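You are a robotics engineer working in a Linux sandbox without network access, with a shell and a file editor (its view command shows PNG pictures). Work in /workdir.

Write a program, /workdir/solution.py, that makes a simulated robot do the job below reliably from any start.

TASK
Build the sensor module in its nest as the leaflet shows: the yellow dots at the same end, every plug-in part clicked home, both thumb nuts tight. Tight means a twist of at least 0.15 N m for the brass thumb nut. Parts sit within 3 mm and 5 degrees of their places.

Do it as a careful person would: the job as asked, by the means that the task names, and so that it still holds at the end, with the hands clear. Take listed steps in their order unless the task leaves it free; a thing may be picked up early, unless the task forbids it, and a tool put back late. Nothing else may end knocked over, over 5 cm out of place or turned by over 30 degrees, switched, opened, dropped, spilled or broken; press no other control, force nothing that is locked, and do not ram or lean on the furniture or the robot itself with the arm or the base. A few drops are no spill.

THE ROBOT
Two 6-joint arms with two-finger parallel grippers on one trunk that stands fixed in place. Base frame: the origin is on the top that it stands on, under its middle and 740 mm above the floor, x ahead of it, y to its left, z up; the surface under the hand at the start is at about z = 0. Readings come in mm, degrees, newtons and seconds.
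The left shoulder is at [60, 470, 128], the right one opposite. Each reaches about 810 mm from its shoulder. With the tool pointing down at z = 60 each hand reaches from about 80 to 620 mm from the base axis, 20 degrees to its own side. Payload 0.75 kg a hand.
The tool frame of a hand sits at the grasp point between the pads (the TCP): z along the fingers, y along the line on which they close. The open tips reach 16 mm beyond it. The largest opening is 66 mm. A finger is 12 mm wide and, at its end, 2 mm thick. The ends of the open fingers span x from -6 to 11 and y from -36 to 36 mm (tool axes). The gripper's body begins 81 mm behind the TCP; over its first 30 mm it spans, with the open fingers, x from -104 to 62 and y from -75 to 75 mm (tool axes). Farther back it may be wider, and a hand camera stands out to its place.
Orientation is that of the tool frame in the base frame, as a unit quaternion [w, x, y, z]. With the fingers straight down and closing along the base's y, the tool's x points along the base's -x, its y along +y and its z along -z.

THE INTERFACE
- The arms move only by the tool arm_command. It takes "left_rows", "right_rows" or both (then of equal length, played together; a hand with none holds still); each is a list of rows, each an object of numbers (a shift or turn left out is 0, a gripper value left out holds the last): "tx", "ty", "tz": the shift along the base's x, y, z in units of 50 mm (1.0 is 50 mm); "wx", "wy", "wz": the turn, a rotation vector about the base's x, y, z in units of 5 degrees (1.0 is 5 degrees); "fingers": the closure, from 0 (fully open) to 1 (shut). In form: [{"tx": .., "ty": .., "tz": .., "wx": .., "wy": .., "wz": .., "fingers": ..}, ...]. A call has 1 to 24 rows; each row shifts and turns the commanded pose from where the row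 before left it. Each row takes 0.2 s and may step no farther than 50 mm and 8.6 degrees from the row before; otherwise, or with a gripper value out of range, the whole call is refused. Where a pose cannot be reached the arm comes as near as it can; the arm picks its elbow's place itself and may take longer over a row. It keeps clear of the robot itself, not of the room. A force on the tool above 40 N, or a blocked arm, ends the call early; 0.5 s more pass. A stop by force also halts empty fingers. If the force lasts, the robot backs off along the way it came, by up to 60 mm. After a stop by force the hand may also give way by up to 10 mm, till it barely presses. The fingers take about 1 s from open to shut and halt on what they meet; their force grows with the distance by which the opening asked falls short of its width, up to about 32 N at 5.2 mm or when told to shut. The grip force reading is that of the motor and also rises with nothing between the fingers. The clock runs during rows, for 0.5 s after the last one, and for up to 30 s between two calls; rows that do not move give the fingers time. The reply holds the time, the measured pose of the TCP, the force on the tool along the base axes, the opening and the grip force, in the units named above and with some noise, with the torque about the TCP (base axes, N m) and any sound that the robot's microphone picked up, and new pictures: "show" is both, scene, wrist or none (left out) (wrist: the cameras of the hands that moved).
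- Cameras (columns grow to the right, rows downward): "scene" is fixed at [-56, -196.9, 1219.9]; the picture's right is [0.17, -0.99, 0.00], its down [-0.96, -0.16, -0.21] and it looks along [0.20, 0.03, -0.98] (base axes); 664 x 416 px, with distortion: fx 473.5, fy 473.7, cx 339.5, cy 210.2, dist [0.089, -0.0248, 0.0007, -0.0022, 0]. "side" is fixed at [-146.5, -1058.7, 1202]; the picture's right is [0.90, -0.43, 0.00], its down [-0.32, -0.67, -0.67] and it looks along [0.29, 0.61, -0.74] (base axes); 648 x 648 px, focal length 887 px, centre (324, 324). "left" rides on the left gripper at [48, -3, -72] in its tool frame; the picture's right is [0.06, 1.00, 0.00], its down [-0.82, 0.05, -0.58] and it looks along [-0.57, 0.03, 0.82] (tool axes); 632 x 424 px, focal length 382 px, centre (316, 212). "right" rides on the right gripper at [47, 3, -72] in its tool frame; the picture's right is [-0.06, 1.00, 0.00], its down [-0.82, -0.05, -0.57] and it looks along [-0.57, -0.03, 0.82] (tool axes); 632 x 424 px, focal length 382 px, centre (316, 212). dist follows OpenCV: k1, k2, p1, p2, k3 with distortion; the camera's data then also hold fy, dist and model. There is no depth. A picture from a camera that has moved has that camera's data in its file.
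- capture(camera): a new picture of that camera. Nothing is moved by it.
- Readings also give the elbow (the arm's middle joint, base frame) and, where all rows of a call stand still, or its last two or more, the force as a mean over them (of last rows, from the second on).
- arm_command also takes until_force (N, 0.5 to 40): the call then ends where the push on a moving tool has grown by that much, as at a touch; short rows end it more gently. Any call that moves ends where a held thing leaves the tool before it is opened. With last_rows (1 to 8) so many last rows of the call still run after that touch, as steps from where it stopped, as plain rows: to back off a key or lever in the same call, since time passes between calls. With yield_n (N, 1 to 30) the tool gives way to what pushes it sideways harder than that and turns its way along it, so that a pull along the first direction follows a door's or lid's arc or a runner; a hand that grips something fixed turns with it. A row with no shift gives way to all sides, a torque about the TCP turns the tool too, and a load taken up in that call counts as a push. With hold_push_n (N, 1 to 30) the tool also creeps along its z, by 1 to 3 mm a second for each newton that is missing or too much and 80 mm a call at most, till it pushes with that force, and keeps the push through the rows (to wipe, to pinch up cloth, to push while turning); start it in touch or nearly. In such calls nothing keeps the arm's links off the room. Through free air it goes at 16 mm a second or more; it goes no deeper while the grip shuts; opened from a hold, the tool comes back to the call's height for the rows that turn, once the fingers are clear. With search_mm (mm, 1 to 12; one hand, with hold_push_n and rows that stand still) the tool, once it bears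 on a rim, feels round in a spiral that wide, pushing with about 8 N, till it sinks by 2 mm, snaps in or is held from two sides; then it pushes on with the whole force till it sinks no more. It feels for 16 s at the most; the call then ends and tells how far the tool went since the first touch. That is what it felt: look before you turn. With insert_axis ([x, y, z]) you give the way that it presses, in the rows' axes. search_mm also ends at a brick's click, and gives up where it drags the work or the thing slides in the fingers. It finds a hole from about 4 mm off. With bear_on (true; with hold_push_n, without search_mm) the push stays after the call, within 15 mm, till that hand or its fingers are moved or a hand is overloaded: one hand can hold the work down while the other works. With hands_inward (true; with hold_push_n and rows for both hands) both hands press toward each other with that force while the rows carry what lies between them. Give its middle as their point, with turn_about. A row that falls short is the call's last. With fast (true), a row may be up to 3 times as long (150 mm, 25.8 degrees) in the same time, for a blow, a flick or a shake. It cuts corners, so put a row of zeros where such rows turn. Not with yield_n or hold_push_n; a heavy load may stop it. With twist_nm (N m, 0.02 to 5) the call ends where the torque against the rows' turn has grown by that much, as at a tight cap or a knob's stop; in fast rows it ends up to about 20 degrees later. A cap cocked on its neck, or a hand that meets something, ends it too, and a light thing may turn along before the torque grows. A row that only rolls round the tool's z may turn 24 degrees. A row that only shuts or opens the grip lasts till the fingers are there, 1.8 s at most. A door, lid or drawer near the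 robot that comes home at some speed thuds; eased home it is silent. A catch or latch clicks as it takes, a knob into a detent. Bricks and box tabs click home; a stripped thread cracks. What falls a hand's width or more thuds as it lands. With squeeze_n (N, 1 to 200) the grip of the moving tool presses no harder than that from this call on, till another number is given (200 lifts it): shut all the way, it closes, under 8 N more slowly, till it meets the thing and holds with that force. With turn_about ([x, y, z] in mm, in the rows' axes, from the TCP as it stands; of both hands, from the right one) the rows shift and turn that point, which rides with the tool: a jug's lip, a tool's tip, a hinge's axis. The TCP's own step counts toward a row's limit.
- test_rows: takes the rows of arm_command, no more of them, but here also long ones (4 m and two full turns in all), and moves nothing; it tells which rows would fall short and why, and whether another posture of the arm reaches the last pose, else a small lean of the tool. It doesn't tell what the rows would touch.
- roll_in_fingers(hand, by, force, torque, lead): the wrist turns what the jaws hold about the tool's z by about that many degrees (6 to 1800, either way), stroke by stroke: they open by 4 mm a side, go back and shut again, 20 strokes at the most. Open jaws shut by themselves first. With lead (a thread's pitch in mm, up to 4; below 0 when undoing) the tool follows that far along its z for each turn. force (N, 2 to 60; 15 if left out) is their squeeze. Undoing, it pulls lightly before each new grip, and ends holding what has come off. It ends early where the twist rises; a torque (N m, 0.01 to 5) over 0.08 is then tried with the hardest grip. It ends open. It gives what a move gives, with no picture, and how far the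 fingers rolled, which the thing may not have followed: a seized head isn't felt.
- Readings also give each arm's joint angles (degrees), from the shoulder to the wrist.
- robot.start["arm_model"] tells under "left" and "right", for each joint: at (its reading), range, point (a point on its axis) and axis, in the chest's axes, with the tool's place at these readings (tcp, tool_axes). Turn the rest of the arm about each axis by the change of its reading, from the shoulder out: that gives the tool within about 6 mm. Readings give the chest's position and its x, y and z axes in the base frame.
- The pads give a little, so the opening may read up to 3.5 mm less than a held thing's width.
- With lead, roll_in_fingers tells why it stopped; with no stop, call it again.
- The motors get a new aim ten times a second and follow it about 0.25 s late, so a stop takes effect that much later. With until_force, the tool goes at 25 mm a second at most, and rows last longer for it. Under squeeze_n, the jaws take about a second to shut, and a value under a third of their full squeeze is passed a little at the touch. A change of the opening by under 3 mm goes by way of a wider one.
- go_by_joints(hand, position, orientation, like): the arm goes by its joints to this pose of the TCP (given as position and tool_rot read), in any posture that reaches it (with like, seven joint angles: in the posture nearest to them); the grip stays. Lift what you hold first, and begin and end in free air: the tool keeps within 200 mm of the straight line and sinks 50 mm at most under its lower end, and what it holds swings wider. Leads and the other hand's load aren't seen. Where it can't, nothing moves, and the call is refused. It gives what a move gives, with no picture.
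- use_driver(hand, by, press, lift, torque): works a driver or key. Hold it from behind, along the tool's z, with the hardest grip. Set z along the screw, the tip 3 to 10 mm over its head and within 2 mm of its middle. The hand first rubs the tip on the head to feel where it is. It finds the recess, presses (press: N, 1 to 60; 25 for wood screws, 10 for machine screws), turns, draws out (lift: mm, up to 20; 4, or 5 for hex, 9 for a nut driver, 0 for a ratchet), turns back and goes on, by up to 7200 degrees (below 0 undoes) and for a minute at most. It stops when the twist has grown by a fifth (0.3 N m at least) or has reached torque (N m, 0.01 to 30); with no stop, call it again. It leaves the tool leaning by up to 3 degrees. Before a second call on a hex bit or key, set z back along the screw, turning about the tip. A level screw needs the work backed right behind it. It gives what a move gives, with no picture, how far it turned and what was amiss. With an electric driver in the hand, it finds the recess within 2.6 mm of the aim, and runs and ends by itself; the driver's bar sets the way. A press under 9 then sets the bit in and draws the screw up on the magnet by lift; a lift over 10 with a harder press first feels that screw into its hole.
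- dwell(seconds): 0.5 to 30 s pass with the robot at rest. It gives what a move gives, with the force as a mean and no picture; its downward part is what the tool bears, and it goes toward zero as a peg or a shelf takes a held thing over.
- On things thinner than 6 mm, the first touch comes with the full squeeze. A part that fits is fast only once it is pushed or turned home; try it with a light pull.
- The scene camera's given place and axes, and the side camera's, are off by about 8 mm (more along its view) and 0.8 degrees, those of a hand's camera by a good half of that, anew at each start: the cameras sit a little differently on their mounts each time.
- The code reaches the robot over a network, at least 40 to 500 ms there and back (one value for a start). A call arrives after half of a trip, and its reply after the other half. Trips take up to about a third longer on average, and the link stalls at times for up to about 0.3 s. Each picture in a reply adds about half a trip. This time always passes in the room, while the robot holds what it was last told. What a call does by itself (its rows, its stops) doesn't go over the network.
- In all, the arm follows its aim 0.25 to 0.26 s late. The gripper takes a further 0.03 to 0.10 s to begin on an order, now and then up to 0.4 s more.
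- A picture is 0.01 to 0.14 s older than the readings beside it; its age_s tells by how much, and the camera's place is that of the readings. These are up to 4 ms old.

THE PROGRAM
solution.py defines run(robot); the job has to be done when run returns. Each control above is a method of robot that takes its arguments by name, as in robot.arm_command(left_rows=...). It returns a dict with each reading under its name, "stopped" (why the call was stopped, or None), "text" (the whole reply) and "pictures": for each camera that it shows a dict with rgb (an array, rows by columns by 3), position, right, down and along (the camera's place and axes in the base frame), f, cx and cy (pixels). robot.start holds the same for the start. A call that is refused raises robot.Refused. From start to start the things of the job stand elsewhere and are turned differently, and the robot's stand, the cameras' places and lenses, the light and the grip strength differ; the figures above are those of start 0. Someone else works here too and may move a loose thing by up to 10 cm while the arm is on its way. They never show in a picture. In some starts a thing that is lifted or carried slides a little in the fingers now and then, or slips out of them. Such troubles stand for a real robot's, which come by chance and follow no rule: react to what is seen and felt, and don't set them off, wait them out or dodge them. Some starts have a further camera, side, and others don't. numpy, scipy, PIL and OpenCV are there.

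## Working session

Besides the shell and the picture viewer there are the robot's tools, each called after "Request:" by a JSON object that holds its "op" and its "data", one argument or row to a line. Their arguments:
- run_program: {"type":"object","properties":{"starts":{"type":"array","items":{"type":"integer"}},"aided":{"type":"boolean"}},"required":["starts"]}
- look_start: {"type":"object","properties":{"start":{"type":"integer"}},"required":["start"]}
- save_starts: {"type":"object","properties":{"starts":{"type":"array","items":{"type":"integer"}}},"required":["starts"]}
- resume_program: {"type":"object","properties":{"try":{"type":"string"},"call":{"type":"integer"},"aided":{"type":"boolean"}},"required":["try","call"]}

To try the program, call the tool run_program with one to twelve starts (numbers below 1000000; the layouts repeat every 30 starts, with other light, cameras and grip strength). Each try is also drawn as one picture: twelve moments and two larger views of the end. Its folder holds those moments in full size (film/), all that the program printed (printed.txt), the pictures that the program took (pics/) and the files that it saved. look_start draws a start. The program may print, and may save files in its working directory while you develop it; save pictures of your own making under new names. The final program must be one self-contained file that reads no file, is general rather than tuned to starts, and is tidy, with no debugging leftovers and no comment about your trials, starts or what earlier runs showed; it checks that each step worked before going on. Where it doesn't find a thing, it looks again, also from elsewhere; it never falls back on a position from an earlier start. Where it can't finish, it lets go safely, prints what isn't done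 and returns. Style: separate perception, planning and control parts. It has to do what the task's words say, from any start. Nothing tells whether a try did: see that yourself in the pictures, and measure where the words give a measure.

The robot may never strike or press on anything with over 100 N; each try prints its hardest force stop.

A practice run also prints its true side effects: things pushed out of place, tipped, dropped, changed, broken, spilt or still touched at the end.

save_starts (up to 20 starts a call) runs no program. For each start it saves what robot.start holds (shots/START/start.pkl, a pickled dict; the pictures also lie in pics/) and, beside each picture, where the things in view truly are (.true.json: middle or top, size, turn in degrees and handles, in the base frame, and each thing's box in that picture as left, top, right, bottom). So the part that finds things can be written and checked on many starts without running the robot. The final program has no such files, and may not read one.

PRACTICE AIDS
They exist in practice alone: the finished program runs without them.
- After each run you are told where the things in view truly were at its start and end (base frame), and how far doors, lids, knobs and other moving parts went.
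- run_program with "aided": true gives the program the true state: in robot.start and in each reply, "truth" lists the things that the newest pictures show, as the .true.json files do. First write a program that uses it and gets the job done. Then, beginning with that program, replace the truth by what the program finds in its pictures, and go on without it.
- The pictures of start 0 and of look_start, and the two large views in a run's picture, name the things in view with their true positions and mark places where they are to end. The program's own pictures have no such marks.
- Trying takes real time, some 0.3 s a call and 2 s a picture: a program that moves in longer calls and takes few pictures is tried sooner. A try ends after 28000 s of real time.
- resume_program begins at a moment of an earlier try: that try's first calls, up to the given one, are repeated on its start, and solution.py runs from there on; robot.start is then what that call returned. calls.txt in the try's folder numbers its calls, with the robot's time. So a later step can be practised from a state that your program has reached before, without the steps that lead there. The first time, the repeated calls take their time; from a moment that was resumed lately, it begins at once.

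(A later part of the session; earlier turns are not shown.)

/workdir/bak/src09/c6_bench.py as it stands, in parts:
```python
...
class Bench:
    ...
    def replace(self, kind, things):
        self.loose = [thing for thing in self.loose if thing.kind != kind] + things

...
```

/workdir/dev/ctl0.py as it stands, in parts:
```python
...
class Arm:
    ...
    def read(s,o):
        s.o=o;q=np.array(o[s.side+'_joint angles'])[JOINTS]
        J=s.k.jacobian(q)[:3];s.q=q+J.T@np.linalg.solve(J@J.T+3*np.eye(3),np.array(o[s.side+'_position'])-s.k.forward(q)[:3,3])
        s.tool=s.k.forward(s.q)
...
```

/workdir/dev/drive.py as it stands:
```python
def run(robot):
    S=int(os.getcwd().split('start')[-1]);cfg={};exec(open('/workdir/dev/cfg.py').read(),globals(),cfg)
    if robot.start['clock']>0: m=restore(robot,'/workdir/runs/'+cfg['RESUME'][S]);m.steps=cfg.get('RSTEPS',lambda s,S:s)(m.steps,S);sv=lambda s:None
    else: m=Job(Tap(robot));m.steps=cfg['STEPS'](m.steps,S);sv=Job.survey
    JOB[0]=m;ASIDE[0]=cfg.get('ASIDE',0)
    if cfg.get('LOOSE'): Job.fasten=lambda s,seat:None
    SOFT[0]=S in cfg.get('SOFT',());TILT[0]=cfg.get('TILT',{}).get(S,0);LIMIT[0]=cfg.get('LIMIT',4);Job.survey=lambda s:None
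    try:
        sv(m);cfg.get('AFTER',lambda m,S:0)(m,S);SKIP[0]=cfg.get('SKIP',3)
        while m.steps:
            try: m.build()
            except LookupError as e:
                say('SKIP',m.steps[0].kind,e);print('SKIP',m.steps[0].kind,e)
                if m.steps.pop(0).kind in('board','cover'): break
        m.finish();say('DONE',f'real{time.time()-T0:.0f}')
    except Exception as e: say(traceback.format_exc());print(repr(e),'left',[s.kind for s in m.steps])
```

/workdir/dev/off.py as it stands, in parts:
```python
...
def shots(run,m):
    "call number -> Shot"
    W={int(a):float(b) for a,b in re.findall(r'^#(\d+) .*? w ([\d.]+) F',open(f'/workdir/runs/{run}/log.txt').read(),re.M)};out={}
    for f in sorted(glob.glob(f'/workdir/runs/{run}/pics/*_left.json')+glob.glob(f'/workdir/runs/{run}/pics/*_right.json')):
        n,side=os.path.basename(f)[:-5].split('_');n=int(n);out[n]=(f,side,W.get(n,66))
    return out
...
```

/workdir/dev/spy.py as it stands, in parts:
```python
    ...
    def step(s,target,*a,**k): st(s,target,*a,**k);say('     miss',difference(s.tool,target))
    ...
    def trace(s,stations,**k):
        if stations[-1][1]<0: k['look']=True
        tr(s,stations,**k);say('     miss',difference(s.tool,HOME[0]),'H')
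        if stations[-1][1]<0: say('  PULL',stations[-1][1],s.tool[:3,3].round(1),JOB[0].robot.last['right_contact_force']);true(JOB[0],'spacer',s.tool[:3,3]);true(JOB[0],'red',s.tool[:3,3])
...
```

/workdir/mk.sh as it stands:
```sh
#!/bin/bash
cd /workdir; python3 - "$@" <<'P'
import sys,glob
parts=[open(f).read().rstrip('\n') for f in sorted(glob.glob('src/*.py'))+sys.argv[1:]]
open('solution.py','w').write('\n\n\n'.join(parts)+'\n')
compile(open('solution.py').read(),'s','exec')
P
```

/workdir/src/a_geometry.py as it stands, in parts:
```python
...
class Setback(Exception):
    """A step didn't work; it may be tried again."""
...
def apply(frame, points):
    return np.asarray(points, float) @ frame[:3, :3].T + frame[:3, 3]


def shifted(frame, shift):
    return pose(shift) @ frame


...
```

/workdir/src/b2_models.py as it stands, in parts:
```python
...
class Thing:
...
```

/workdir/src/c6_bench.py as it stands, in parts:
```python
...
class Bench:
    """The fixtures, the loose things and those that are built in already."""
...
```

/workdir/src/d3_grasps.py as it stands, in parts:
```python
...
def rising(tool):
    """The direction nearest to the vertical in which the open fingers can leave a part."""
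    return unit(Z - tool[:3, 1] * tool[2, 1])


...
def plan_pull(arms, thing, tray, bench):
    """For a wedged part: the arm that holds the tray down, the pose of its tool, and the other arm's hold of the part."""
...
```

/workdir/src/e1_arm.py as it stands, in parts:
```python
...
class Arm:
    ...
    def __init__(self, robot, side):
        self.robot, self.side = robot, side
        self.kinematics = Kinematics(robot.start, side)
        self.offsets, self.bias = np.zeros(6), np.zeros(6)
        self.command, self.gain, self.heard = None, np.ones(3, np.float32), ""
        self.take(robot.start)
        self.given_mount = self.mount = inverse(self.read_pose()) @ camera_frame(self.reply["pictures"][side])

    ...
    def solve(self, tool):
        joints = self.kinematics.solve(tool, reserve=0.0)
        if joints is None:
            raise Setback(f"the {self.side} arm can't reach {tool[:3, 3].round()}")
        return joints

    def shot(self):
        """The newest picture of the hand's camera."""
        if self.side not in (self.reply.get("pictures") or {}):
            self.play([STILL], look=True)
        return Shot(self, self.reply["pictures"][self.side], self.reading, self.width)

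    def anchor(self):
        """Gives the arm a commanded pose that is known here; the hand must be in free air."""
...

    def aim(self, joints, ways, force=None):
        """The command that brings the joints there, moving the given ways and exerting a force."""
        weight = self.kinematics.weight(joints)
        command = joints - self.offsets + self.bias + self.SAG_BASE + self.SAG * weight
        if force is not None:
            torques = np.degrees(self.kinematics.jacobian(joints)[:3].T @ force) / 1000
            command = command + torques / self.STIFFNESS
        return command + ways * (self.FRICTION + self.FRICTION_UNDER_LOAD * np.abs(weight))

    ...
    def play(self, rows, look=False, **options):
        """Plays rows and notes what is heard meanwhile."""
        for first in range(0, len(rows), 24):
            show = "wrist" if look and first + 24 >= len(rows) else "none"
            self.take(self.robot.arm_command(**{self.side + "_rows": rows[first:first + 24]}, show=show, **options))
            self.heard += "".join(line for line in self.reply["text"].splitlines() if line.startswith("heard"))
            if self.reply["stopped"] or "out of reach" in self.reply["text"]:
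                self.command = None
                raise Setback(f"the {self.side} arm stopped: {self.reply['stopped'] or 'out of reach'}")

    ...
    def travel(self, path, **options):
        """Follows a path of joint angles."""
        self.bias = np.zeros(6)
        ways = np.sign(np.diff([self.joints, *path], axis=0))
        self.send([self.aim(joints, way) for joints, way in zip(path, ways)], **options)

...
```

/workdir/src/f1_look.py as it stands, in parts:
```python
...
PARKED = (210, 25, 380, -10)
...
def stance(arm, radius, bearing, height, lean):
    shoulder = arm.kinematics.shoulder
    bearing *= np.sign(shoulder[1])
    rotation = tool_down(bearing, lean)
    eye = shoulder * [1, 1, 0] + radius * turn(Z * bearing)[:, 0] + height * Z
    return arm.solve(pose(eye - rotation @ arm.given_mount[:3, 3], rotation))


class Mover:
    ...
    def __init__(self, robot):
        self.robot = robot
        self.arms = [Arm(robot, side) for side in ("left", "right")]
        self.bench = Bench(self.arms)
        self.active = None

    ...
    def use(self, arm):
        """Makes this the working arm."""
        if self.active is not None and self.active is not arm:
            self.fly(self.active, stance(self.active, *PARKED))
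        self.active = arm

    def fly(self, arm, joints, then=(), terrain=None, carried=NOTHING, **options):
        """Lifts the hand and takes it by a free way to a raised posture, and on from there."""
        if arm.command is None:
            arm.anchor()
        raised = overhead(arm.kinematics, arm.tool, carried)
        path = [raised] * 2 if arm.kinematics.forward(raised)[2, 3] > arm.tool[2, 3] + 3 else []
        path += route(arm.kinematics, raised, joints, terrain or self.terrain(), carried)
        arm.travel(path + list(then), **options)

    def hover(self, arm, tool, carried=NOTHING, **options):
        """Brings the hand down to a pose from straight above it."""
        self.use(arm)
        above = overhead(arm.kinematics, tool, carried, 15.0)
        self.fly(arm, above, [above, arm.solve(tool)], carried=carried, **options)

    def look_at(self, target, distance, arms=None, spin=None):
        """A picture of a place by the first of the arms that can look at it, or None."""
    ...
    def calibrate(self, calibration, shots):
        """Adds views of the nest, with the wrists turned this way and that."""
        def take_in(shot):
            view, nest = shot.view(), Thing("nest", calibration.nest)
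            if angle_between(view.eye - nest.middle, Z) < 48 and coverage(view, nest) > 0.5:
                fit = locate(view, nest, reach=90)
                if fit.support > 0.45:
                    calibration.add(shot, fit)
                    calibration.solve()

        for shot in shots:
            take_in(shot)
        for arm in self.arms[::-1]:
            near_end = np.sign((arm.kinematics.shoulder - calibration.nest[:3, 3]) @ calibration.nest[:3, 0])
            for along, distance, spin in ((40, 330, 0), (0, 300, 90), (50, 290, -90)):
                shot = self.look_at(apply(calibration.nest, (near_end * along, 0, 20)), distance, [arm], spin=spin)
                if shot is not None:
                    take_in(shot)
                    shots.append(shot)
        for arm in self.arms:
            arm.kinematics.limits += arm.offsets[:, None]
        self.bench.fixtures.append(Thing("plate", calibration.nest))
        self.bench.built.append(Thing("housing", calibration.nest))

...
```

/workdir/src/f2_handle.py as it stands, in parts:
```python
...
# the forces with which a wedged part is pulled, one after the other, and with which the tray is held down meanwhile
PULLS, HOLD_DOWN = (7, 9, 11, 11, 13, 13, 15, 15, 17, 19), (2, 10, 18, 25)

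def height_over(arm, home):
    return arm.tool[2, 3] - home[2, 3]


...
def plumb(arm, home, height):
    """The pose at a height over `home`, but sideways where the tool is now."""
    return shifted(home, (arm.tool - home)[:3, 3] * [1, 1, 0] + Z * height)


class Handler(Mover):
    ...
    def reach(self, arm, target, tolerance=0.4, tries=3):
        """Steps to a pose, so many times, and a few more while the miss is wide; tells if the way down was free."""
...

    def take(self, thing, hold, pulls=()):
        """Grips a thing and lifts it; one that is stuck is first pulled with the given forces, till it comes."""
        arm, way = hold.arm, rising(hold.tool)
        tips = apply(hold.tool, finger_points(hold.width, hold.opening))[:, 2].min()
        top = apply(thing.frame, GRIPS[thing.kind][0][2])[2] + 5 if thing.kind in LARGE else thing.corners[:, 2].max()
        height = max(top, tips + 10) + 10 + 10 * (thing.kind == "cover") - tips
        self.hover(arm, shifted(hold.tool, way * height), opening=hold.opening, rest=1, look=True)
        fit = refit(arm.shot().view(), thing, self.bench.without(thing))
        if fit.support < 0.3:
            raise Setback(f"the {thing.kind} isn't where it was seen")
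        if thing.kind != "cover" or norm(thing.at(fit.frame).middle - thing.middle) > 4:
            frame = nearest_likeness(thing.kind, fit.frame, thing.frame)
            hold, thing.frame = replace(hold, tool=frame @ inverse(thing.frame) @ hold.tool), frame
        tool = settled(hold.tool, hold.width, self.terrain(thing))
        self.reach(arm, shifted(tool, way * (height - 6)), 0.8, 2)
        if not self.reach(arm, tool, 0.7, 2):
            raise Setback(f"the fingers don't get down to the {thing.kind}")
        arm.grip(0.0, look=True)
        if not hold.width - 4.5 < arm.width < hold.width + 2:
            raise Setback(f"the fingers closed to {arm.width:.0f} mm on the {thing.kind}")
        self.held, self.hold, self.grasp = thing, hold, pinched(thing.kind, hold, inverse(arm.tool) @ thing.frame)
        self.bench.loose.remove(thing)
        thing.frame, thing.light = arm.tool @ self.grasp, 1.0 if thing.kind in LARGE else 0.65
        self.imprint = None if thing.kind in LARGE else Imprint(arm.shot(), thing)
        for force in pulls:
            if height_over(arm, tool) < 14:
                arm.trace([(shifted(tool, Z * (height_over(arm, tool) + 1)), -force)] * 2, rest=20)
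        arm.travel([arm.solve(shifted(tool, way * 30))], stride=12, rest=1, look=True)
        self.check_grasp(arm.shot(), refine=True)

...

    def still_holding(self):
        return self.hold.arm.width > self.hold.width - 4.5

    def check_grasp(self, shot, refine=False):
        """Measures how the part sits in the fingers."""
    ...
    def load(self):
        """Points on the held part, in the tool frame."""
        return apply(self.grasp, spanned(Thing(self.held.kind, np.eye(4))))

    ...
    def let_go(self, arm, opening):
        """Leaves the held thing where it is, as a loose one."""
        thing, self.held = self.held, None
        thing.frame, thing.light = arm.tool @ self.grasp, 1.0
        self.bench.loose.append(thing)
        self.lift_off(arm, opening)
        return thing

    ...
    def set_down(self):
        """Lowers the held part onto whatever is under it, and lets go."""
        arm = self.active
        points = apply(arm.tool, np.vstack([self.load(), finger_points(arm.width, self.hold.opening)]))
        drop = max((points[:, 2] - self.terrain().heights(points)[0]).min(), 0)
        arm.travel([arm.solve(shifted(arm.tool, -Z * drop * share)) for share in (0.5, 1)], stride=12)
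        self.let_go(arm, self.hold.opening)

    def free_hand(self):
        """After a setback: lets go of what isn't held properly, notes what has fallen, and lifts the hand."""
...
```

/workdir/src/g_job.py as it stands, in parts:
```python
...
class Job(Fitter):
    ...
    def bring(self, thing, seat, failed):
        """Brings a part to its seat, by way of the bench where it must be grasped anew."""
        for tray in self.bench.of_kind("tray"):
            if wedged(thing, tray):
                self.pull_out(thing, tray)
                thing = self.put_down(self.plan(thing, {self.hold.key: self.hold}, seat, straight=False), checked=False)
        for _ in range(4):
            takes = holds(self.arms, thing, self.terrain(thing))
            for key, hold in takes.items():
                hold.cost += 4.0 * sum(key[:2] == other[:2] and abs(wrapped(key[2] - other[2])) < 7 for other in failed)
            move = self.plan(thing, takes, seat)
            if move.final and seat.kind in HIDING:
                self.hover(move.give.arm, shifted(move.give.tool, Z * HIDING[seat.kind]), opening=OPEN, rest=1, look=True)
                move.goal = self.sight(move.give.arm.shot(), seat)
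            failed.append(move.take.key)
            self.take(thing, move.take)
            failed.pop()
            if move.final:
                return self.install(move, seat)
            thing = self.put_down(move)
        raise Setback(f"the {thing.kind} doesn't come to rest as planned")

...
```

```bash
cd /workdir; grep -v "miss\|follow" runs/039_start122/log.txt | sed -n '/=====/,$p' | cut -c1-190 | head -150
```

```text
===== spacer t77 cpu15 real93 rss305
#29 t86.8 arm_co l r7  [208.6 185.8 161.3] w 66.0 F [  6. -15.   4.]  
  fit inspect tray sup0.61 n561 [-0.9 -0.6 -0.5 -0.2  0.2  0.1] v001_inspect_tray.jpg
  inspected spacer ('[235.7 206.1   8. ] tilt0.0 yaw-0.0', 0.1) was [236. 207.  15.] v002_inspect_spacer.jpg
  TRUE [239.0, 208.0, 16.0] tilt 1 yaw 0.0 [9.0, 23.0]
#30 t94.7 arm_co l r11  [280.4 578.1 298.8] w 66.0 F [ 0. -0. -9.]  
#31 t100.5 arm_co r r24  [310.1 166.  151. ] w 0.0 F [ -8. -18.  -2.]  
#32 t102.2 arm_co r r3  [311.8 166.6  34.9] w 0.0 F [-1. -2.  4.]  
#33 t103.4 arm_co r r2  [312.1 166.5  27.5] w 0.0 F [1. 1. 5.]  
#34 t105.5 arm_co r r6  [312.6 164.6  26.5] w 0.0 F [-2. -5.  1.] stopped in row 6 (right hand): the force on the tool passed its limit at 40 N (the readings are from after the stop); the co
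SETBACK the right arm stopped: stopped in row 6 (right hand): the force on the tool passed its limit at 40 N (the readings are from after the stop); the commanded pose is now the measured on
#35 t106.8 arm_co r r1  [312.5 166.5  30. ] w 7.6 F [ 0. -0.  1.]  stops so far: 1, the hardest at 40 N
#36 t108.8 arm_co r r5  [312.1 164.7  77.1] w 7.9 F [-1. -0. -9.]  stops so far: 1, the hardest at 40 N
#37 t110.0 go_by_ r r0  [311.3 164.9  78. ] w 7.9 F [-3. -7. -3.]  stops so far: 1, the hardest at 40 N
#38 t116.0 arm_co r r24  [ 331.4 -539.3  291.8] w 7.9 F [13. -4.  7.]  stops so far: 1, the hardest at 40 N
#39 t117.3 arm_co r r2  [ 286.8 -575.6  300. ] w 7.9 F [11. -5.  6.]  stops so far: 1, the hardest at 40 N
#40 t120.5 arm_co l r11  [219.8 238.9 159.1] w 66.0 F [ 3. -2.  8.]  stops so far: 1, the hardest at 40 N
  fit inspect tray sup0.68 n500 [ 0.4 -0.3 -0.   0.   0.1 -0. ] v003_inspect_tray.jpg
  inspected spacer ('[236.3 204.7   8. ] tilt0.0 yaw-0.0', 0.1) was [236. 206.  15.] v004_inspect_spacer.jpg
  TRUE [239.0, 207.0, 16.0] tilt 1 yaw 0.0 [9.0, 23.0]
#41 t127.7 arm_co l r10  [282.  578.6 295.1] w 66.0 F [ -2.  -0. -10.]  stops so far: 1, the hardest at 40 N
#42 t133.6 arm_co r r24  [310.8 166.1 150.5] w 0.0 F [-2. -6. -0.]  stops so far: 1, the hardest at 40 N
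#43 t135.1 arm_co r r3  [311.7 166.9  35.1] w 0.0 F [3. 2. 4.]  stops so far: 1, the hardest at 40 N
#44 t136.4 arm_co r r2  [311.9 166.4  27.1] w 0.0 F [1. 2. 5.]  stops so far: 1, the hardest at 40 N
#45 t137.8 arm_co r r2  [312.4 166.   26.1] w 0.0 F [-4. -7. -3.]  stops so far: 1, the hardest at 40 N
#46 t139.9 arm_co r r6  [311.8 165.1  25.9] w 0.0 F [ 5. 16. 23.]  stops so far: 1, the hardest at 40 N
#47 t143.6 arm_co l r14  [241.7 214.4  47.6] w 26.1 F [ 3. -2.  7.]  stops so far: 1, the hardest at 40 N
  fit refit spacer sup0.84 n60 [ 0.8 -0.7  0.6 -0.  -0.  -0. ] v005_refit_spacer.jpg
#48 t145.3 arm_co l r2  [243.  213.4  41.8] w 26.1 F [-4.  6.  2.]  stops so far: 1, the hardest at 40 N
#49 t146.6 arm_co l r2  [240.3 213.3  41.7] w 26.1 F [ -1.   2. -10.]  stops so far: 1, the hardest at 40 N
#50 t147.9 arm_co l r2  [241.3 211.6  30.3] w 26.1 F [ 4. -2.  7.]  stops so far: 1, the hardest at 40 N
#51 t149.2 arm_co l r2  [239.5 212.7  30.1] w 26.1 F [10. -8. -4.]  stops so far: 1, the hardest at 40 N
#52 t150.7 arm_co l r1  [239.7 212.3  30.3] w 10.6 F [10. -8. -0.]  stops so far: 1, the hardest at 40 N
#53 t156.2 arm_co l r22  [239.2 211.2  30.8] w 10.6 F [ -2.  -1. -14.]  stops so far: 1, the hardest at 40 N
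  PULL -7 [238.7 208.9  32.7] [3.6, 10.5, 26.6]
  TRUE [237.0, 205.0, 17.0] tilt 1 yaw 0.0 [9.0, 24.0]
  TRUE [239.0, 151.0, 25.0] tilt 0 yaw -90.0 [9.0, 40.0]
#54 t161.8 arm_co l r22  [239.1 210.9  31.2] w 10.6 F [  0.  -2. -15.]  stops so far: 1, the hardest at 40 N
  PULL -9 [238.6 208.6  33.1] [3.5, 7.7, 27.9]
  TRUE [237.0, 204.0, 17.0] tilt 1 yaw 0.0 [10.0, 24.0]
  TRUE [239.0, 151.0, 25.0] tilt 0 yaw -90.0 [9.0, 40.0]
#55 t167.3 arm_co l r22  [238.8 210.3  31.9] w 10.6 F [ -1.   2. -18.]  stops so far: 1, the hardest at 40 N
  PULL -11 [238.3 207.9  33.8] [1.9, 4.9, 29.0]
  TRUE [237.0, 204.0, 18.0] tilt 2 yaw 0.0 [10.0, 25.0]
  TRUE [239.0, 150.0, 25.0] tilt 0 yaw -89.0 [9.0, 40.0]
#56 t172.8 arm_co l r22  [238.8 210.   32.4] w 10.6 F [ -1.   2. -21.]  stops so far: 1, the hardest at 40 N
  PULL -11 [238.3 207.7  34.3] [1.2, 5.1, 29.7]
  TRUE [237.0, 203.0, 18.0] tilt 3 yaw 1.0 [11.0, 26.0]
  TRUE [239.0, 149.0, 25.0] tilt 0 yaw -89.0 [9.0, 40.0]
#57 t178.3 arm_co l r22  [239.1 210.2  33.7] w 10.6 F [ -2.   9. -17.]  stops so far: 1, the hardest at 40 N
  PULL -13 [238.5 207.8  35.7] [1.3, 1.6, 31.3]
  TRUE [237.0, 203.0, 19.0] tilt 4 yaw 1.0 [11.0, 26.0]
  TRUE [238.0, 149.0, 25.0] tilt 0 yaw -89.0 [9.0, 40.0]
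#58 t183.8 arm_co l r22  [239.5 210.8  34.9] w 10.6 F [  5.   3. -12.]  stops so far: 1, the hardest at 40 N
  PULL -13 [238.9 208.4  36.8] [0.3, 1.1, 30.8]
  TRUE [237.0, 202.0, 19.0] tilt 4 yaw 1.0 [11.0, 26.0]
  TRUE [238.0, 149.0, 24.0] tilt 0 yaw -90.0 [9.0, 40.0]
#59 t188.6 arm_co l r22  [239.8 204.5  45.5] w 0.0 F [-2.  1. -0.] stopped in row 19 (left hand): the held thing left the tool; the commanded pose is now the measured one stops so far: 1, th
#60 t190.1 arm_co l r1  [239.9 204.7  45.4] w 7.9 F [-1.  2. -1.]  stops so far: 1, the hardest at 40 N
#61 t192.1 arm_co l r5  [238.4 206.5 112. ] w 7.9 F [  1.   1. -10.]  stops so far: 1, the hardest at 40 N
#62 t193.2 go_by_ l r0  [237.  208.9 111. ] w 7.9 F [ 2. -1. -5.]  stops so far: 1, the hardest at 40 N
#63 t196.5 arm_co l r12  [280.2 578.5 298.9] w 7.9 F [-1. -0. -9.]  stops so far: 1, the hardest at 40 N
#64 t202.3 arm_co r r24  [ 395.6 -436.3  360.9] w 0.0 F [16.  1. 11.]  stops so far: 1, the hardest at 40 N
#65 t204.2 arm_co r r5  [ 297.8 -552.8  383.8] w 0.0 F [11. -4. 11.]  stops so far: 1, the hardest at 40 N
SETBACK the left arm stopped: stopped in row 19 (left hand): the held thing left the tool; the commanded pose is now the measured one
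#66 t206.4 arm_co l r1  [278.4 580.5 301.8] w 15.8 F [1. 1. 0.]  stops so far: 1, the hardest at 40 N
#67 t210.4 arm_co l r15  [238.7 234.6 154.2] w 65.7 F [ 1. -2.  7.]  stops so far: 1, the hardest at 40 N
  fit inspect tray sup0.70 n321 [-1.7 -4.7 -0.1  0.  -0.   1. ] v006_inspect_tray.jpg
  inspected spacer ('[234.8 198.3   8.1] tilt0.2 yaw-0.0', 0.11) was [237. 195.   7.] v007_inspect_spacer.jpg
  TRUE [237.0, 202.0, 18.0] tilt 5 yaw 1.0 [11.0, 26.0]
#68 t218.6 arm_co l r14  [279.8 577.9 299. ] w 65.7 F [-0. -0. -9.]  stops so far: 1, the hardest at 40 N
#69 t224.4 arm_co r r24  [321.  199.  239.9] w 0.0 F [-12. -27.  -6.]  stops so far: 1, the hardest at 40 N
#70 t226.0 arm_co r r3  [322.  200.1 117. ] w 0.0 F [2. 4. 5.]  stops so far: 1, the hardest at 40 N
#71 t227.3 arm_co r r2  [321.8 199.2 108.3] w 0.0 F [4. 7. 4.]  stops so far: 1, the hardest at 40 N
#72 t228.8 arm_co r r2  [321.3 195.8  98.6] w 0.0 F [4. 9. 4.]  stops so far: 1, the hardest at 40 N
#73 t230.9 arm_co r r6  [309.2 163.7  26.5] w 0.0 F [ 9. 22.  7.]  stops so far: 1, the hardest at 40 N
#74 t236.7 arm_co l r24  [301.3 270.5 152.6] w 25.7 F [ 9. -9.  3.]  stops so far: 1, the hardest at 40 N
#75 t239.6 arm_co l r10  [229.9 201.8  52.2] w 25.7 F [ 2. -2.  8.]  stops so far: 1, the hardest at 40 N
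  fit refit spacer sup0.73 n65 [ 0.8  0.5  0.8  0.  -0.1  0. ] v008_refit_spacer.jpg
#76 t241.2 arm_co l r2  [231.1 202.1  47.3] w 25.7 F [-0. -4.  8.]  stops so far: 1, the hardest at 40 N
#77 t242.6 arm_co l r2  [231.  202.6  46.4] w 25.7 F [ 1. -4.  8.]  stops so far: 1, the hardest at 40 N
#78 t243.9 arm_co l r2  [230.7 203.4  33.2] w 25.7 F [ 2. -3.  8.]  stops so far: 1, the hardest at 40 N
#79 t245.2 arm_co l r2  [230.3 202.3  32.3] w 25.7 F [-4.  5.  4.]  stops so far: 1, the hardest at 40 N
#80 t246.7 arm_co l r1  [229.8 202.5  31.5] w 10.9 F [-5.  9.  3.]  stops so far: 1, the hardest at 40 N
#81 t252.4 arm_co l r22  [229.9 202.3  32.1] w 10.6 F [ -1.   3. -11.]  stops so far: 1, the hardest at 40 N
  PULL -7 [228.9 202.4  32.3] [1.8, 3.2, 7.6]
  TRUE [237.0, 201.0, 19.0] tilt 4 yaw 1.0 [12.0, 26.0]
  TRUE [239.0, 147.0, 25.0] tilt 0 yaw -89.0 [9.0, 40.0]
#82 t257.9 arm_co l r22  [231.6 201.3  34.1] w 10.9 F [ -1.   1. -16.]  stops so far: 1, the hardest at 40 N
  PULL -9 [230.6 201.4  34.3] [0.6, 1.5, 8.3]
  TRUE [238.0, 200.0, 19.0] tilt 5 yaw 1.0 [12.0, 27.0]
  TRUE [240.0, 147.0, 25.0] tilt 0 yaw -89.0 [9.0, 40.0]
#83 t263.4 arm_co l r22  [233.9 199.4  40.7] w 10.6 F [-1. -0. -7.]  stops so far: 1, the hardest at 40 N
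  PULL -11 [232.9 199.5  40.9] [2.1, 3.2, 6.9]
  TRUE [240.0, 198.0, 25.0] tilt 12 yaw 5.0 [17.0, 34.0]
  TRUE [241.0, 146.0, 25.0] tilt 0 yaw -89.0 [9.0, 40.0]
#84 t268.9 arm_co l r22  [234.4 195.2  50.2] w 10.6 F [ 2.  0. -9.]  stops so far: 1, the hardest at 40 N
  PULL -11 [233.4 195.3  50.3] [1.1, 1.8, 6.8]
  TRUE [241.0, 194.0, 34.0] tilt 12 yaw 5.0 [26.0, 43.0]
  TRUE [241.0, 146.0, 25.0] tilt 0 yaw -89.0 [9.0, 40.0]
#85 t270.7 arm_co l r3  [230.  203.8  61.2] w 10.6 F [ -2.   0. -11.]  stops so far: 1, the hardest at 40 N
  fit hand spacer sup0.52 n97 [ 0.1  0.  -0.4 -0.1 -0.2 -0. ] v009_hand_spacer.jpg
#86 t277.8 arm_co l r24  [326.6 602.8 230.5] w 10.6 F [-5. -2. -3.]  stops so far: 1, the hardest at 40 N
#87 t281.4 arm_co l r14  [279.  579.7 297.9] w 10.6 F [-0. -1. -9.]  stops so far: 1, the hardest at 40 N
#88 t287.4 arm_co r r24  [ 408.  -406.8  356.3] w 0.0 F [18.  3. 12.]  stops so far: 1, the hardest at 40 N
#89 t289.4 arm_co r r6  [ 297.7 -552.4  384.2] w 0.0 F [12. -5. 12.]  stops so far: 1, the hardest at 40 N
  plan left 0 20 [ 84. -88.   0.] tilt0.0 yaw0.0 cost8.2+0.6 open26,26 tilt20,20 cpu1.7
#90 t297.0 arm_co l r24  [ 91.2 -85.9 127.1] w 10.6 F [-5. 32. -7.]  stops so far: 1, the hardest at 40 N
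#91 t298.8 arm_co l r4  [ 90.7 -86.   46. ] w 10.6 F [  5. -34.   1.]  stops so far: 1, the hardest at 40 N
#92 t300.3 arm_co l r2  [ 90.8 -86.4  27.8] w 10.6 F [ 2. -8.  6.]  stops so far: 1, the hardest at 40 N
#93 t301.6 arm_co l r2  [ 90.9 -86.1  26.1] w 10.6 F [-6. 30. -2.]  stops so far: 1, the hardest at 40 N
#94 t302.9 arm_co l r2  [ 91.3 -87.6  23. ] w 10.6 F [ 1. -8.  6.]  stops so far: 1, the hardest at 40 N
#95 t304.6 arm_co l r1  [ 91.3 -87.6  22.8] w 25.4 F [-2.  9. -1.]  stops so far: 1, the hardest at 40 N
#96 t306.8 arm_co l r6  [ 91.2 -85.2  49.4] w 25.4 F [-2.  4. -8.]  stops so far: 1, the hardest at 40 N
  plan left 0 0 final cost0.0+2.5 open26,26 tilt0,0 cpu0.2
#97 t312.3 arm_co l r18  [ 87.6 -92.4  38.4] w 25.4 F [ 1. -9.  6.]  stops so far: 1, the hardest at 40 N
  fit refit spacer sup0.73 n91 [-3.7  0.3  0.1  0.1 -0.  -0. ] v010_refit_spacer.jpg
#98 t313.9 arm_co l r2  [ 83.6 -92.6  34.5] w 25.4 F [  2. -32.   1.]  stops so far: 1, the hardest at 40 N
#99 t315.1 arm_co l r2  [ 83.  -92.1  32.5] w 25.4 F [  3. -34.  -0.]  stops so far: 1, the hardest at 40 N
#100 t316.4 arm_co l r2  [ 84.5 -91.1  18.7] w 25.4 F [ 2. -7.  6.]  stops so far: 1, the hardest at 40 N
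#101 t317.8 arm_co l r2  [ 83.  -90.8  17.3] w 25.4 F [0. 1. 3.]  stops so far: 1, the hardest at 40 N
#102 t319.1 arm_co l r1  [ 82.9 -91.5  20. ] w 10.6 F [-1.  4. -1.] stopped in row 1 (left hand): the force on the tool passed its limit at 40 N (the readings are from after the stop); the c
SETBACK the left arm stopped: stopped in row 1 (left hand): the force on the tool passed its limit at 40 N (the readings are from after the stop); the commanded pose is now the measured one
#103 t321.1 arm_co l r1  [ 82.9 -91.6  20.1] w 18.5 F [ 1.  5. -0.]  stops so far: 2, the hardest at 40 N
#104 t323.0 arm_co l r5  [ 83.  -92.3  83. ] w 18.5 F [-1. 13. -8.]  stops so far: 2, the hardest at 40 N
#105 t324.3 go_by_ l r0  [ 83.1 -92.8  84. ] w 18.5 F [ 0. -0. -1.]  stops so far: 2, the hardest at 40 N
#106 t330.1 arm_co l r24  [345.6 533.3 296.8] w 18.5 F [15.  3.  9.]  stops so far: 2, the hardest at 40 N
#107 t331.6 arm_co l r3  [279.7 579.  300.8] w 18.5 F [12.  5.  8.]  stops so far: 2, the hardest at 40 N
#108 t336.0 arm_co r r17  [ 71.5 -86.  231.3] w 66.0 F [1. 0. 7.]  stops so far: 2, the hardest at 40 N
  inspected spacer ('[ 80.7 -90.7   0. ] tilt0.0 yaw-0.0', 0.08) was [ 80. -88.   7.] v011_inspect_spacer.jpg
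  TRUE [84.0, -89.0, 7.0] tilt 0 yaw -153.0 [0.0, 14.0]
  plan right 0 0 final cost0.0+2.5 open26,26 tilt0,0 cpu0.2
#109 t340.1 arm_co r r11  [ 93.9 -62.2 122. ] w 26.1 F [0. 2. 6.]  stops so far: 2, the hardest at 40 N
  fit refit spacer sup0.75 n50 [ 0.5 -0.8  0.1  0.   0.  -0. ] v012_refit_spacer.jpg
#110 t341.7 arm_co r r2  [ 93.6 -63.1 116.9] w 26.1 F [-0.  1.  7.]  stops so far: 2, the hardest at 40 N
#111 t343.0 arm_co r r2  [ 91.7 -63.6 112.7] w 26.1 F [2. 2. 6.]  stops so far: 2, the hardest at 40 N
#112 t344.2 arm_co r r2  [ 88.6 -66.6  94. ] w 26.1 F [0. 2. 6.]  stops so far: 2, the hardest at 40 N
#113 t345.6 arm_co r r2  [ 86.1 -68.9  90.2] w 26.1 F [-0.  2.  6.]  stops so far: 2, the hardest at 40 N
SETBACK the fingers don't get down to the spacer
#114 t347.0 arm_co r r1  [ 85.8 -70.1  87.7] w 34.0 F [-1.  2.  5.]  stops so far: 2, the hardest at 40 N
#115 t352.2 arm_co r r21  [ 301.5 -553.1  380.1] w 34.0 F [ 2. -0. -8.]  stops so far: 2, the hardest at 40 N
#116 t355.8 arm_co l r13  [151.9 264.3 154.8] w 66.0 F [  6. -11.   6.]  stops so far: 2, the hardest at 40 N
  inspected spacer ('[163.7 229.1   0. ] tilt0.1 yaw0.0', 0.08) was [162. 229.   7.] v013_inspect_spacer.jpg
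  TRUE [166.0, 231.0, 7.0] tilt 0 yaw 40.0 [0.0, 14.0]
  plan left 0 180 final cost0.0+2.6 open26,26 tilt0,0 cpu0.2
#117 t360.3 arm_co l r13  [170.2 230.8  39.8] w 26.1 F [ 1. -3.  7.]  stops so far: 2, the hardest at 40 N
  fit refit spacer sup0.65 n91 [-0.  -0.2  0.4 -0.   0.1 -0. ] v014_refit_spacer.jpg
#118 t361.9 arm_co l r2  [169.8 230.1  34.2] w 26.1 F [-1. -2.  7.]  stops so far: 2, the hardest at 40 N
#119 t363.2 arm_co l r2  [170.  229.8  17.4] w 26.1 F [ 1. -4.  7.]  stops so far: 2, the hardest at 40 N
#120 t364.5 arm_co l r1  [169.8 229.9  16.8] w 10.6 F [ 2. -3. 11.]  stops so far: 2, the hardest at 40 N
```

```bash
cd /workdir; sed -n '/^def hand_shape/,/^SHAPES/p' src/b2_models.py; grep -n "HOLDERS\|TRAY_TOP" src/*.py | head; cat src/c6_bench.py; cat src/c5b_held.py
```

```text
def hand_shape():
    """A shut hand in its tool frame, with some room to spare."""
    fingers = [box(34 + 0.57 * back, 36 + 0.9 * back, -6 - back, 16 - back, FINGER, 2 - 0.08 * back) for back in (0, 22, 44, 66)]
    return Solid(fingers + [box(82, 168, -120, -73, FINGER, 3), box(190, 80, -143, -62, FINGER, -17),
                            box(106, 106, -330, -111, FINGER)])


def bored(pieces, diameter, height, colour):
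    return Solid(pieces + [cylinder(diameter, z - 0.05, z + 0.05, colour) for z in (0, height)])


SHAPES = {
src/b2_models.py:12:TRAY_TOP, HOLDER_TOP = 8.0, 15.0
src/b2_models.py:25:HOLDERS = [(0, 0, 28.8, 8.9), (0, 50, 24.7, 8.4), (0, 100, 28.8, 8.9), (0, 150, 29.5, 14.0),
src/b2_models.py:74:    pieces = [box(209, 218.6, 0, TRAY_TOP, SLATE, 74.7, 75.3)]
src/b2_models.py:75:    pieces += [cylinder(3.5, TRAY_TOP, 16, BLACK, 112, y) for y in (0, 50, 100, 150)]
src/b2_models.py:76:    return Solid(pieces + [box(length, width, TRAY_TOP, HOLDER_TOP, SLATE, x, y) for x, y, length, width in HOLDERS])
src/c5_parts.py:34:    return TRAY_TOP if any(t.kind == "tray" and t.distance([*point[:2], 4])[0] < 0 for t in things) else 0.0
src/c5_parts.py:39:    place, holders = apply(inverse(tray.frame), thing.middle)[:2], np.array(HOLDERS)
src/d3_grasps.py:163:    for tip in apply(tray.frame, face_points([*low, TRAY_TOP], [high[0], low[1], TRAY_TOP], [low[0], high[1], TRAY_TOP], 13)):
# =============================================================================
# Perception: what is known of the bench
# =============================================================================

class Bench:
    """The fixtures, the loose things and those that are built in already."""

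    def __init__(self, arms):
        self.shoulders = [arm.kinematics.shoulder * [1, 1, 0] for arm in arms]
        self.fixtures = [Thing("mast", np.eye(4))] + [Thing("arm base", pose(place)) for place in self.shoulders]
        self.loose, self.built = [], []
        self.bare = self.clutter = None

    @property
    def things(self):
        return self.fixtures + self.built + self.loose

    @property
    def large(self):
        return self.fixtures + self.built + [thing for thing in self.loose if thing.kind in LARGE]

    def without(self, *some):
        return [thing for thing in self.things if not any(thing is other for other in some)]

    def of_kind(self, kind):
        return [thing for thing in self.loose if thing.kind == kind]

    def built_in(self, kind):
        return next((thing for thing in self.built if thing.kind == kind), None)

    def note_large(self, kind, views):
        """Takes in a large thing, if the views show it."""
        known = [thing for thing in self.large if thing.kind != kind]
        spread = (15, 15, 8, 8, 8, 5) if kind == "board" else (15, 15, 2, 0.5, 0.5, 5)
        fit, view = find_large(kind, views, known, spread)
        if fit.support > 0.3:
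            found = Thing(kind, fit.frame if kind == "board" else levelled(fit.frame))
            self.loose = [thing for thing in self.loose if thing.kind != kind] + [found]

    def note_ground(self, views):
        """Finds the leaflet, the bare parts of the bench and dark things that have no model."""
        ground = Mosaic(views, 0)
        leaflet = find_leaflet(ground, self.large)
        self.fixtures += [leaflet] if leaflet else []
        self.bare = ground.share["bench"] > 0.6
        dark = ground.share["dark"] > 0.7
        for thing in self.large:
            dark[ground.under(thing, 30)] = False
        self.clutter = 16 * ndimage.binary_opening(dark, np.ones((2, 2))).astype(np.uint8)

    def note_clutter(self, view, place):
        """Adds the dark things without a model that a near view shows round a place."""
        ground = Mosaic([view], 5)
        dark = (ground.share["dark"] > 0.5) & (np.linalg.norm(ground.points - place, axis=2) < 55)
        for (things, margin), way in itertools.product(((self.things, 1), (self.large, 7)), RING[::4]):
            dark[dark] = cast(things, view.eye, ground.points[dark] + margin * way - view.eye)[3] < 0
        self.clutter[ndimage.binary_opening(dark, np.ones((2, 2)))] = 16

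    def note_parts(self, views):
        """Takes in the small parts that the views show, unless they are known from a better view or are mere details."""
        order = list(KINDS_OF_COLOUR)
        sightings = [(view, blob) for view in views for blob in find_blobs(view, self.large)
                     if min(norm(blob.place - place) for place in self.shoulders) < 700]
        for view, blob in sorted(sightings, key=lambda pair: (order.index(pair[1].colour), pair[1].range)):
            sight = view.eye + np.outer(view.depth(blob.place) + np.arange(-24, 25, 4), view.rays(blob.pixels.mean(0)))
            near = [thing for thing in self.loose if thing.kind not in LARGE and thing.distance(sight).min() < 6]
            stale = [thing for thing in near if thing.kind in KINDS_OF_COLOUR[blob.colour] and blob.range < 0.8 * thing.seen_from]
            if len(stale) < len(near) and not stale:
                continue
            thing = identify(view, blob, self.without(*stale))
            if thing.doubt < 0.45:
                self.loose = [other for other in self.loose if other not in stale] + [thing]
        detailed = self.of_kind("board") + self.of_kind("cover")
        self.loose = [thing for thing in self.loose
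                      if thing.kind in LARGE or not any(other.covers(thing.middle) for other in detailed)]
# =============================================================================
# Perception: the part in the fingers
# =============================================================================

HELD_FAST, SLID = (0.8, 0.3, 0.7, 0.5, 0.8, 0.6), (4.0, 0.4, 4.0, 2.0, 10.0, 4.0)


def edge_strength(view):
    """How strong the edges across the rows and across the columns are, whichever side is the brighter."""
    logs = np.log(cv2.GaussianBlur(view.rgb.astype(np.float32), (0, 0), 1.0) + 20)
    return np.stack([np.linalg.norm(slope, axis=2).clip(0, 0.06) for slope in np.gradient(logs, axis=(0, 1))], -1)


class Imprint:
    """The look of a small held part, by which a later picture tells whether it has moved in the fingers."""

    SLIDES = np.array([(x, 0, z) for x in np.arange(-4, 4.1, 0.5) for z in np.arange(-4, 9.1, 1.0)])
    TURNS = np.arange(-42, 43, 3)

    def __init__(self, shot, thing):
        view = shot.grip_view()
        corners = view.project(thing.corners)
        columns, rows = (np.arange(int(low) - 4, int(high) + 5) for low, high in zip(corners.min(0), corners.max(0)))
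        pixels = np.stack(np.meshgrid(columns, rows), -1)
        depth = cast([thing], view.eye, view.rays(pixels).reshape(-1, 3))[0].reshape(pixels.shape[:2])
        gap, nearest = ndimage.distance_transform_edt(np.isinf(depth), return_indices=True)
        chosen = np.random.default_rng(0).permutation(np.argwhere((gap <= 3) & view.sees(pixels)))[:1200]
        pixels, depth = pixels[tuple(chosen.T)], depth[tuple(nearest)][tuple(chosen.T)]
        self.points = apply(inverse(shot.tool), view.eye + view.rays(pixels) * depth[:, None])
        strength = edge_strength(view)[pixels[:, 1], pixels[:, 0]]
        self.strength = unit((strength - strength.mean(0)).ravel())

    def follow(self, shot):
        """The part's slide and turn since then, in the tool frame, and how well the picture agrees with that."""
        view = shot.grip_view()
        camera, strength, options = inverse(view.frame) @ shot.tool, edge_strength(view), []
        slides = (self.SLIDES @ camera[:3, :3].T).astype(np.float32)
        lengths = np.linalg.norm(self.SLIDES, axis=1)
        for angle in self.TURNS:
            turned = pose(PAD, turn(Y * angle)) @ pose(-PAD)
            local = apply(camera @ turned, self.points).astype(np.float32) + slides[:, None]
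            pixels = local[..., :2] * (view.focal / local[..., 2:]) + view.centre.astype(np.float32)
            now = cv2.remap(strength, pixels.astype(np.float32), None, cv2.INTER_LINEAR)
            likeness = unit((now - now.mean(1, keepdims=True)).reshape(len(now), -1)) @ self.strength
            liking = likeness - 0.04 * (lengths > 0) - 0.006 * lengths - 0.04 * (angle != 0) - 0.002 * abs(angle)
            best = liking.argmax()
            options.append((liking[best], shifted(turned, self.SLIDES[best]), likeness[best]))
        return max(options, key=lambda option: option[0])[1:]


def fit_in_hand(shot, thing, others):
    """Refines a held thing's pose; with a large one, the picture also tells whether it has slid or turned."""
    pivot, view = shot.tool @ pose(PAD), shot.view() if thing.kind in LARGE else shot.grip_view()
    fast = fit_thing(view, thing, HELD_FAST, others, pivot, (8, 5, 4))
    slid = fit_thing(view, thing, SLID, others, pivot, (24, 12, 6, 4)) if thing.kind in LARGE else fast
    return slid if slid.support > fast.support + 0.07 else fast


def lean_in_socket(view, thing, others):
    """How a plugged-in part is seen to lean: the angle about its own y from the pose that it should have."""
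    fit = fit_thing(view, thing, (0.3, 0.3, 0.6, 1.5, 6, 1), others, thing.frame @ pose(Z * NOSE / 2))
    return turn_vector(thing.frame[:3, :3].T @ fit.frame[:3, :3])[1] if fit.support > 0.25 else 0.0
```

```bash
cd /workdir; cp -r src bak/src12b; python3 - <<'P'
import re
def sub(f,a,b,n=1):
    s=open(f).read(); assert s.count(a)==n,(f,a,s.count(a)); open(f,'w').write(s.replace(a,b))
# a stop makes both commands unknown
sub('src/e1_arm.py','''        self.robot, self.side = robot, side
''','''        self.robot, self.side, self.partner = robot, side, None
''')
sub('src/e1_arm.py','''        """Plays rows and notes what is heard meanwhile."""''','''        """Plays rows and notes what is heard meanwhile; after a stop, neither arm's commanded pose is known."""''')
sub('src/e1_arm.py','''                self.command = None
                raise Setback''','''                self.command = self.partner.command = None
                self.partner.take(self.reply)
                raise Setback''')
sub('src/e1_arm.py','''    def aim(self, joints, ways, force=None):''','''    def regain(self):
        """If the commanded pose isn't known, lifts the hand into free air and anchors it there."""
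        if self.command is None:
            with contextlib.suppress(Setback):
                self.play([{"tz": 0.3}] * int(np.clip((150 - self.tool[2, 3]) / 15, 1, 5)))
            self.anchor()

    def aim(self, joints, ways, force=None):''')
sub('src/f1_look.py','''        self.bench = Bench(self.arms)
''','''        self.arms[0].partner, self.arms[1].partner = self.arms[::-1]
        self.bench = Bench(self.arms)
''')
sub('src/f1_look.py','''        if arm.command is None:
            arm.anchor()
        raised''','''        arm.regain()
        raised''')
sub('src/f1_look.py','''            arm.anchor()
            arm.travel([stance(arm, *PARKED)])''','''            arm.anchor()
            arm.travel([stance(arm, *PARKED)])''')
sub('src/f2_handle.py','''        if arm.command is None:
            with contextlib.suppress(Setback):
                arm.play([{"tz": 0.3}] * int(np.clip((150 - arm.tool[2, 3]) / 15, 1, 5)))
            arm.anchor()
''','''        arm.regain()
''')
sub('src/f2_handle.py','''PULLS, HOLD_DOWN = (7, 9, 11, 11, 13, 13, 15, 15, 17, 19), (2, 10, 18, 25)''','''PULLS, HOLD_DOWN = (7, 9, 11, 11, 13, 13, 15, 15), (2, 8, 14)''')
sub('src/f2_handle.py','''    def take(self, thing, hold, pulls=()):
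        """Grips a thing and lifts it; one that is stuck is first pulled with the given forces, till it comes."""
''','''    def seize(self, thing, hold):
        """Takes a last look at a thing from close above, and grips it."""
''')
s=open('src/f2_handle.py').read()
a=s.index('        for force in pulls:'); b=s.index('    def still_holding')
s=s[:a]+'''
    def lift(self):
        """Lifts the gripped thing a little and makes sure that it has come along."""
        arm = self.hold.arm
        arm.travel([arm.solve(shifted(arm.tool, rising(arm.tool) * 30))], stride=12, rest=1, look=True)
        self.check_grasp(arm.shot(), refine=True)

    def tug(self):
        """Pulls harder and harder on the gripped thing, but not till the fingers slide off; tells if it came free."""
        arm, low = self.hold.arm, self.hold.arm.tool
        for force in PULLS:
            height = height_over(arm, low)
            arm.trace([(shifted(low, Z * (height + 1)), -force)] * 2, rest=20)
            if height_over(arm, low) > 10:
                return True
            if 3.5 < height_over(arm, low) < height + 2.5:
                break
        arm.step(arm.tool, free=False)
        return False

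    def work_loose(self, thing, hold):
        """Draws a wedged part up bit by bit, with a new and deeper grip each time, and lifts it."""
        for _ in range(5):
            self.seize(thing, hold)
            if self.tug():
                return self.lift()
            hold = replace(hold, tool=plumb(hold.arm, self.hold.tool, 0))
            self.let_go(hold.arm, hold.opening)
        raise Setback(f"the {thing.kind} doesn't come loose")

    def pull_out(self, thing, tray):
        """Takes a part that is wedged in the tray, while the other hand holds the tray down."""
        helper, tool, hold = plan_pull(self.arms, thing, tray, self.bench)
        self.hover(helper, shifted(tool, Z * 12), opening=0.0)
        self.reach(helper, shifted(tool, Z * 4), 0.8, 2)
        helper.trace([(shifted(tool, -Z * 0.5), force) for force in HOLD_DOWN], rest=2)
        if abs(height_over(helper, tool)) > 4:
            raise Setback("the fingers don't rest on the tray")
        self.bench.fixtures.append(Thing("hand", tool))
        self.active = hold.arm
        try:
            self.work_loose(thing, hold)
        finally:
            with contextlib.suppress(Setback):
                self.free_hand()
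                self.use(helper)
            self.bench.fixtures.pop()
            self.active = helper
            self.use(hold.arm)

'''+s[b:]
open('src/f2_handle.py','w').write(s)
sub('src/f2_handle.py','''        arm = self.active
        points = apply(arm.tool, np.vstack([self.load()''','''        arm = self.hold.arm
        points = apply(arm.tool, np.vstack([self.load()''')
sub('src/g_job.py','''            self.take(thing, move.take)
''','''            self.seize(thing, move.take)
            self.lift()
''')
P
sed -n 40,100p src/f2_handle.py; grep -n "\.take(" src/*.py dev/spy.py dev/drive.py
```

```text
    def seize(self, thing, hold):
        """Takes a last look at a thing from close above, and grips it."""
        arm, way = hold.arm, rising(hold.tool)
        tips = apply(hold.tool, finger_points(hold.width, hold.opening))[:, 2].min()
        top = apply(thing.frame, GRIPS[thing.kind][0][2])[2] + 5 if thing.kind in LARGE else thing.corners[:, 2].max()
        height = max(top, tips + 10) + 10 + 10 * (thing.kind == "cover") - tips
        self.hover(arm, shifted(hold.tool, way * height), opening=hold.opening, rest=1, look=True)
        fit = refit(arm.shot().view(), thing, self.bench.without(thing))
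        if fit.support < 0.3:
            raise Setback(f"the {thing.kind} isn't where it was seen")
        if thing.kind != "cover" or norm(thing.at(fit.frame).middle - thing.middle) > 4:
            frame = nearest_likeness(thing.kind, fit.frame, thing.frame)
            hold, thing.frame = replace(hold, tool=frame @ inverse(thing.frame) @ hold.tool), frame
        tool = settled(hold.tool, hold.width, self.terrain(thing))
        self.reach(arm, shifted(tool, way * (height - 6)), 0.8, 2)
        if not self.reach(arm, tool, 0.7, 2):
            raise Setback(f"the fingers don't get down to the {thing.kind}")
        arm.grip(0.0, look=True)
        if not hold.width - 4.5 < arm.width < hold.width + 2:
            raise Setback(f"the fingers closed to {arm.width:.0f} mm on the {thing.kind}")
        self.held, self.hold, self.grasp = thing, hold, pinched(thing.kind, hold, inverse(arm.tool) @ thing.frame)
        self.bench.loose.remove(thing)
        thing.frame, thing.light = arm.tool @ self.grasp, 1.0 if thing.kind in LARGE else 0.65
        self.imprint = None if thing.kind in LARGE else Imprint(arm.shot(), thing)

    def lift(self):
        """Lifts the gripped thing a little and makes sure that it has come along."""
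        arm = self.hold.arm
        arm.travel([arm.solve(shifted(arm.tool, rising(arm.tool) * 30))], stride=12, rest=1, look=True)
        self.check_grasp(arm.shot(), refine=True)

    def tug(self):
        """Pulls harder and harder on the gripped thing, but not till the fingers slide off; tells if it came free."""
        arm, low = self.hold.arm, self.hold.arm.tool
        for force in PULLS:
            height = height_over(arm, low)
            arm.trace([(shifted(low, Z * (height + 1)), -force)] * 2, rest=20)
            if height_over(arm, low) > 10:
                return True
            if 3.5 < height_over(arm, low) < height + 2.5:
                break
        arm.step(arm.tool, free=False)
        return False

    def work_loose(self, thing, hold):
        """Draws a wedged part up bit by bit, with a new and deeper grip each time, and lifts it."""
        for _ in range(5):
            self.seize(thing, hold)
            if self.tug():
                return self.lift()
            hold = replace(hold, tool=plumb(hold.arm, self.hold.tool, 0))
            self.let_go(hold.arm, hold.opening)
        raise Setback(f"the {thing.kind} doesn't come loose")

    def pull_out(self, thing, tray):
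        """Takes a part that is wedged in the tray, while the other hand holds the tray down."""
        helper, tool, hold = plan_pull(self.arms, thing, tray, self.bench)
        self.hover(helper, shifted(tool, Z * 12), opening=0.0)
        self.reach(helper, shifted(tool, Z * 4), 0.8, 2)
        helper.trace([(shifted(tool, -Z * 0.5), force) for force in HOLD_DOWN], rest=2)
        if abs(height_over(helper, tool)) > 4:
src/e1_arm.py:31:        self.take(robot.start)
src/e1_arm.py:70:        self.take(self.robot.go_by_joints(hand=self.side, position=target[:3, 3].tolist(),
src/e1_arm.py:106:            self.take(self.robot.arm_command(**{self.side + "_rows": rows[first:first + 24]}, show=show, **options))
src/e1_arm.py:110:                self.partner.take(self.reply)
```

```bash
cd /workdir; python3 - <<'P'
def sub(f,a,b,n=1):
    s=open(f).read(); assert s.count(a)==n,(f,a,s.count(a)); open(f,'w').write(s.replace(a,b))
sub('src/f1_look.py','''                shot = self.look_at(apply(calibration.nest, (near_end * along, 0, 20)), distance, [arm], spin=spin)
                if shot is not None:
                    take_in(shot)
                    shots.append(shot)
''','''                with contextlib.suppress(Setback):
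                    shot = self.look_at(apply(calibration.nest, (near_end * along, 0, 20)), distance, [arm], spin=spin)
                    if shot is not None:
                        take_in(shot)
                        shots.append(shot)
''')
P
./mk.sh dev/harness.py dev/spy.py dev/drive.py
```

```text
(no output)
```

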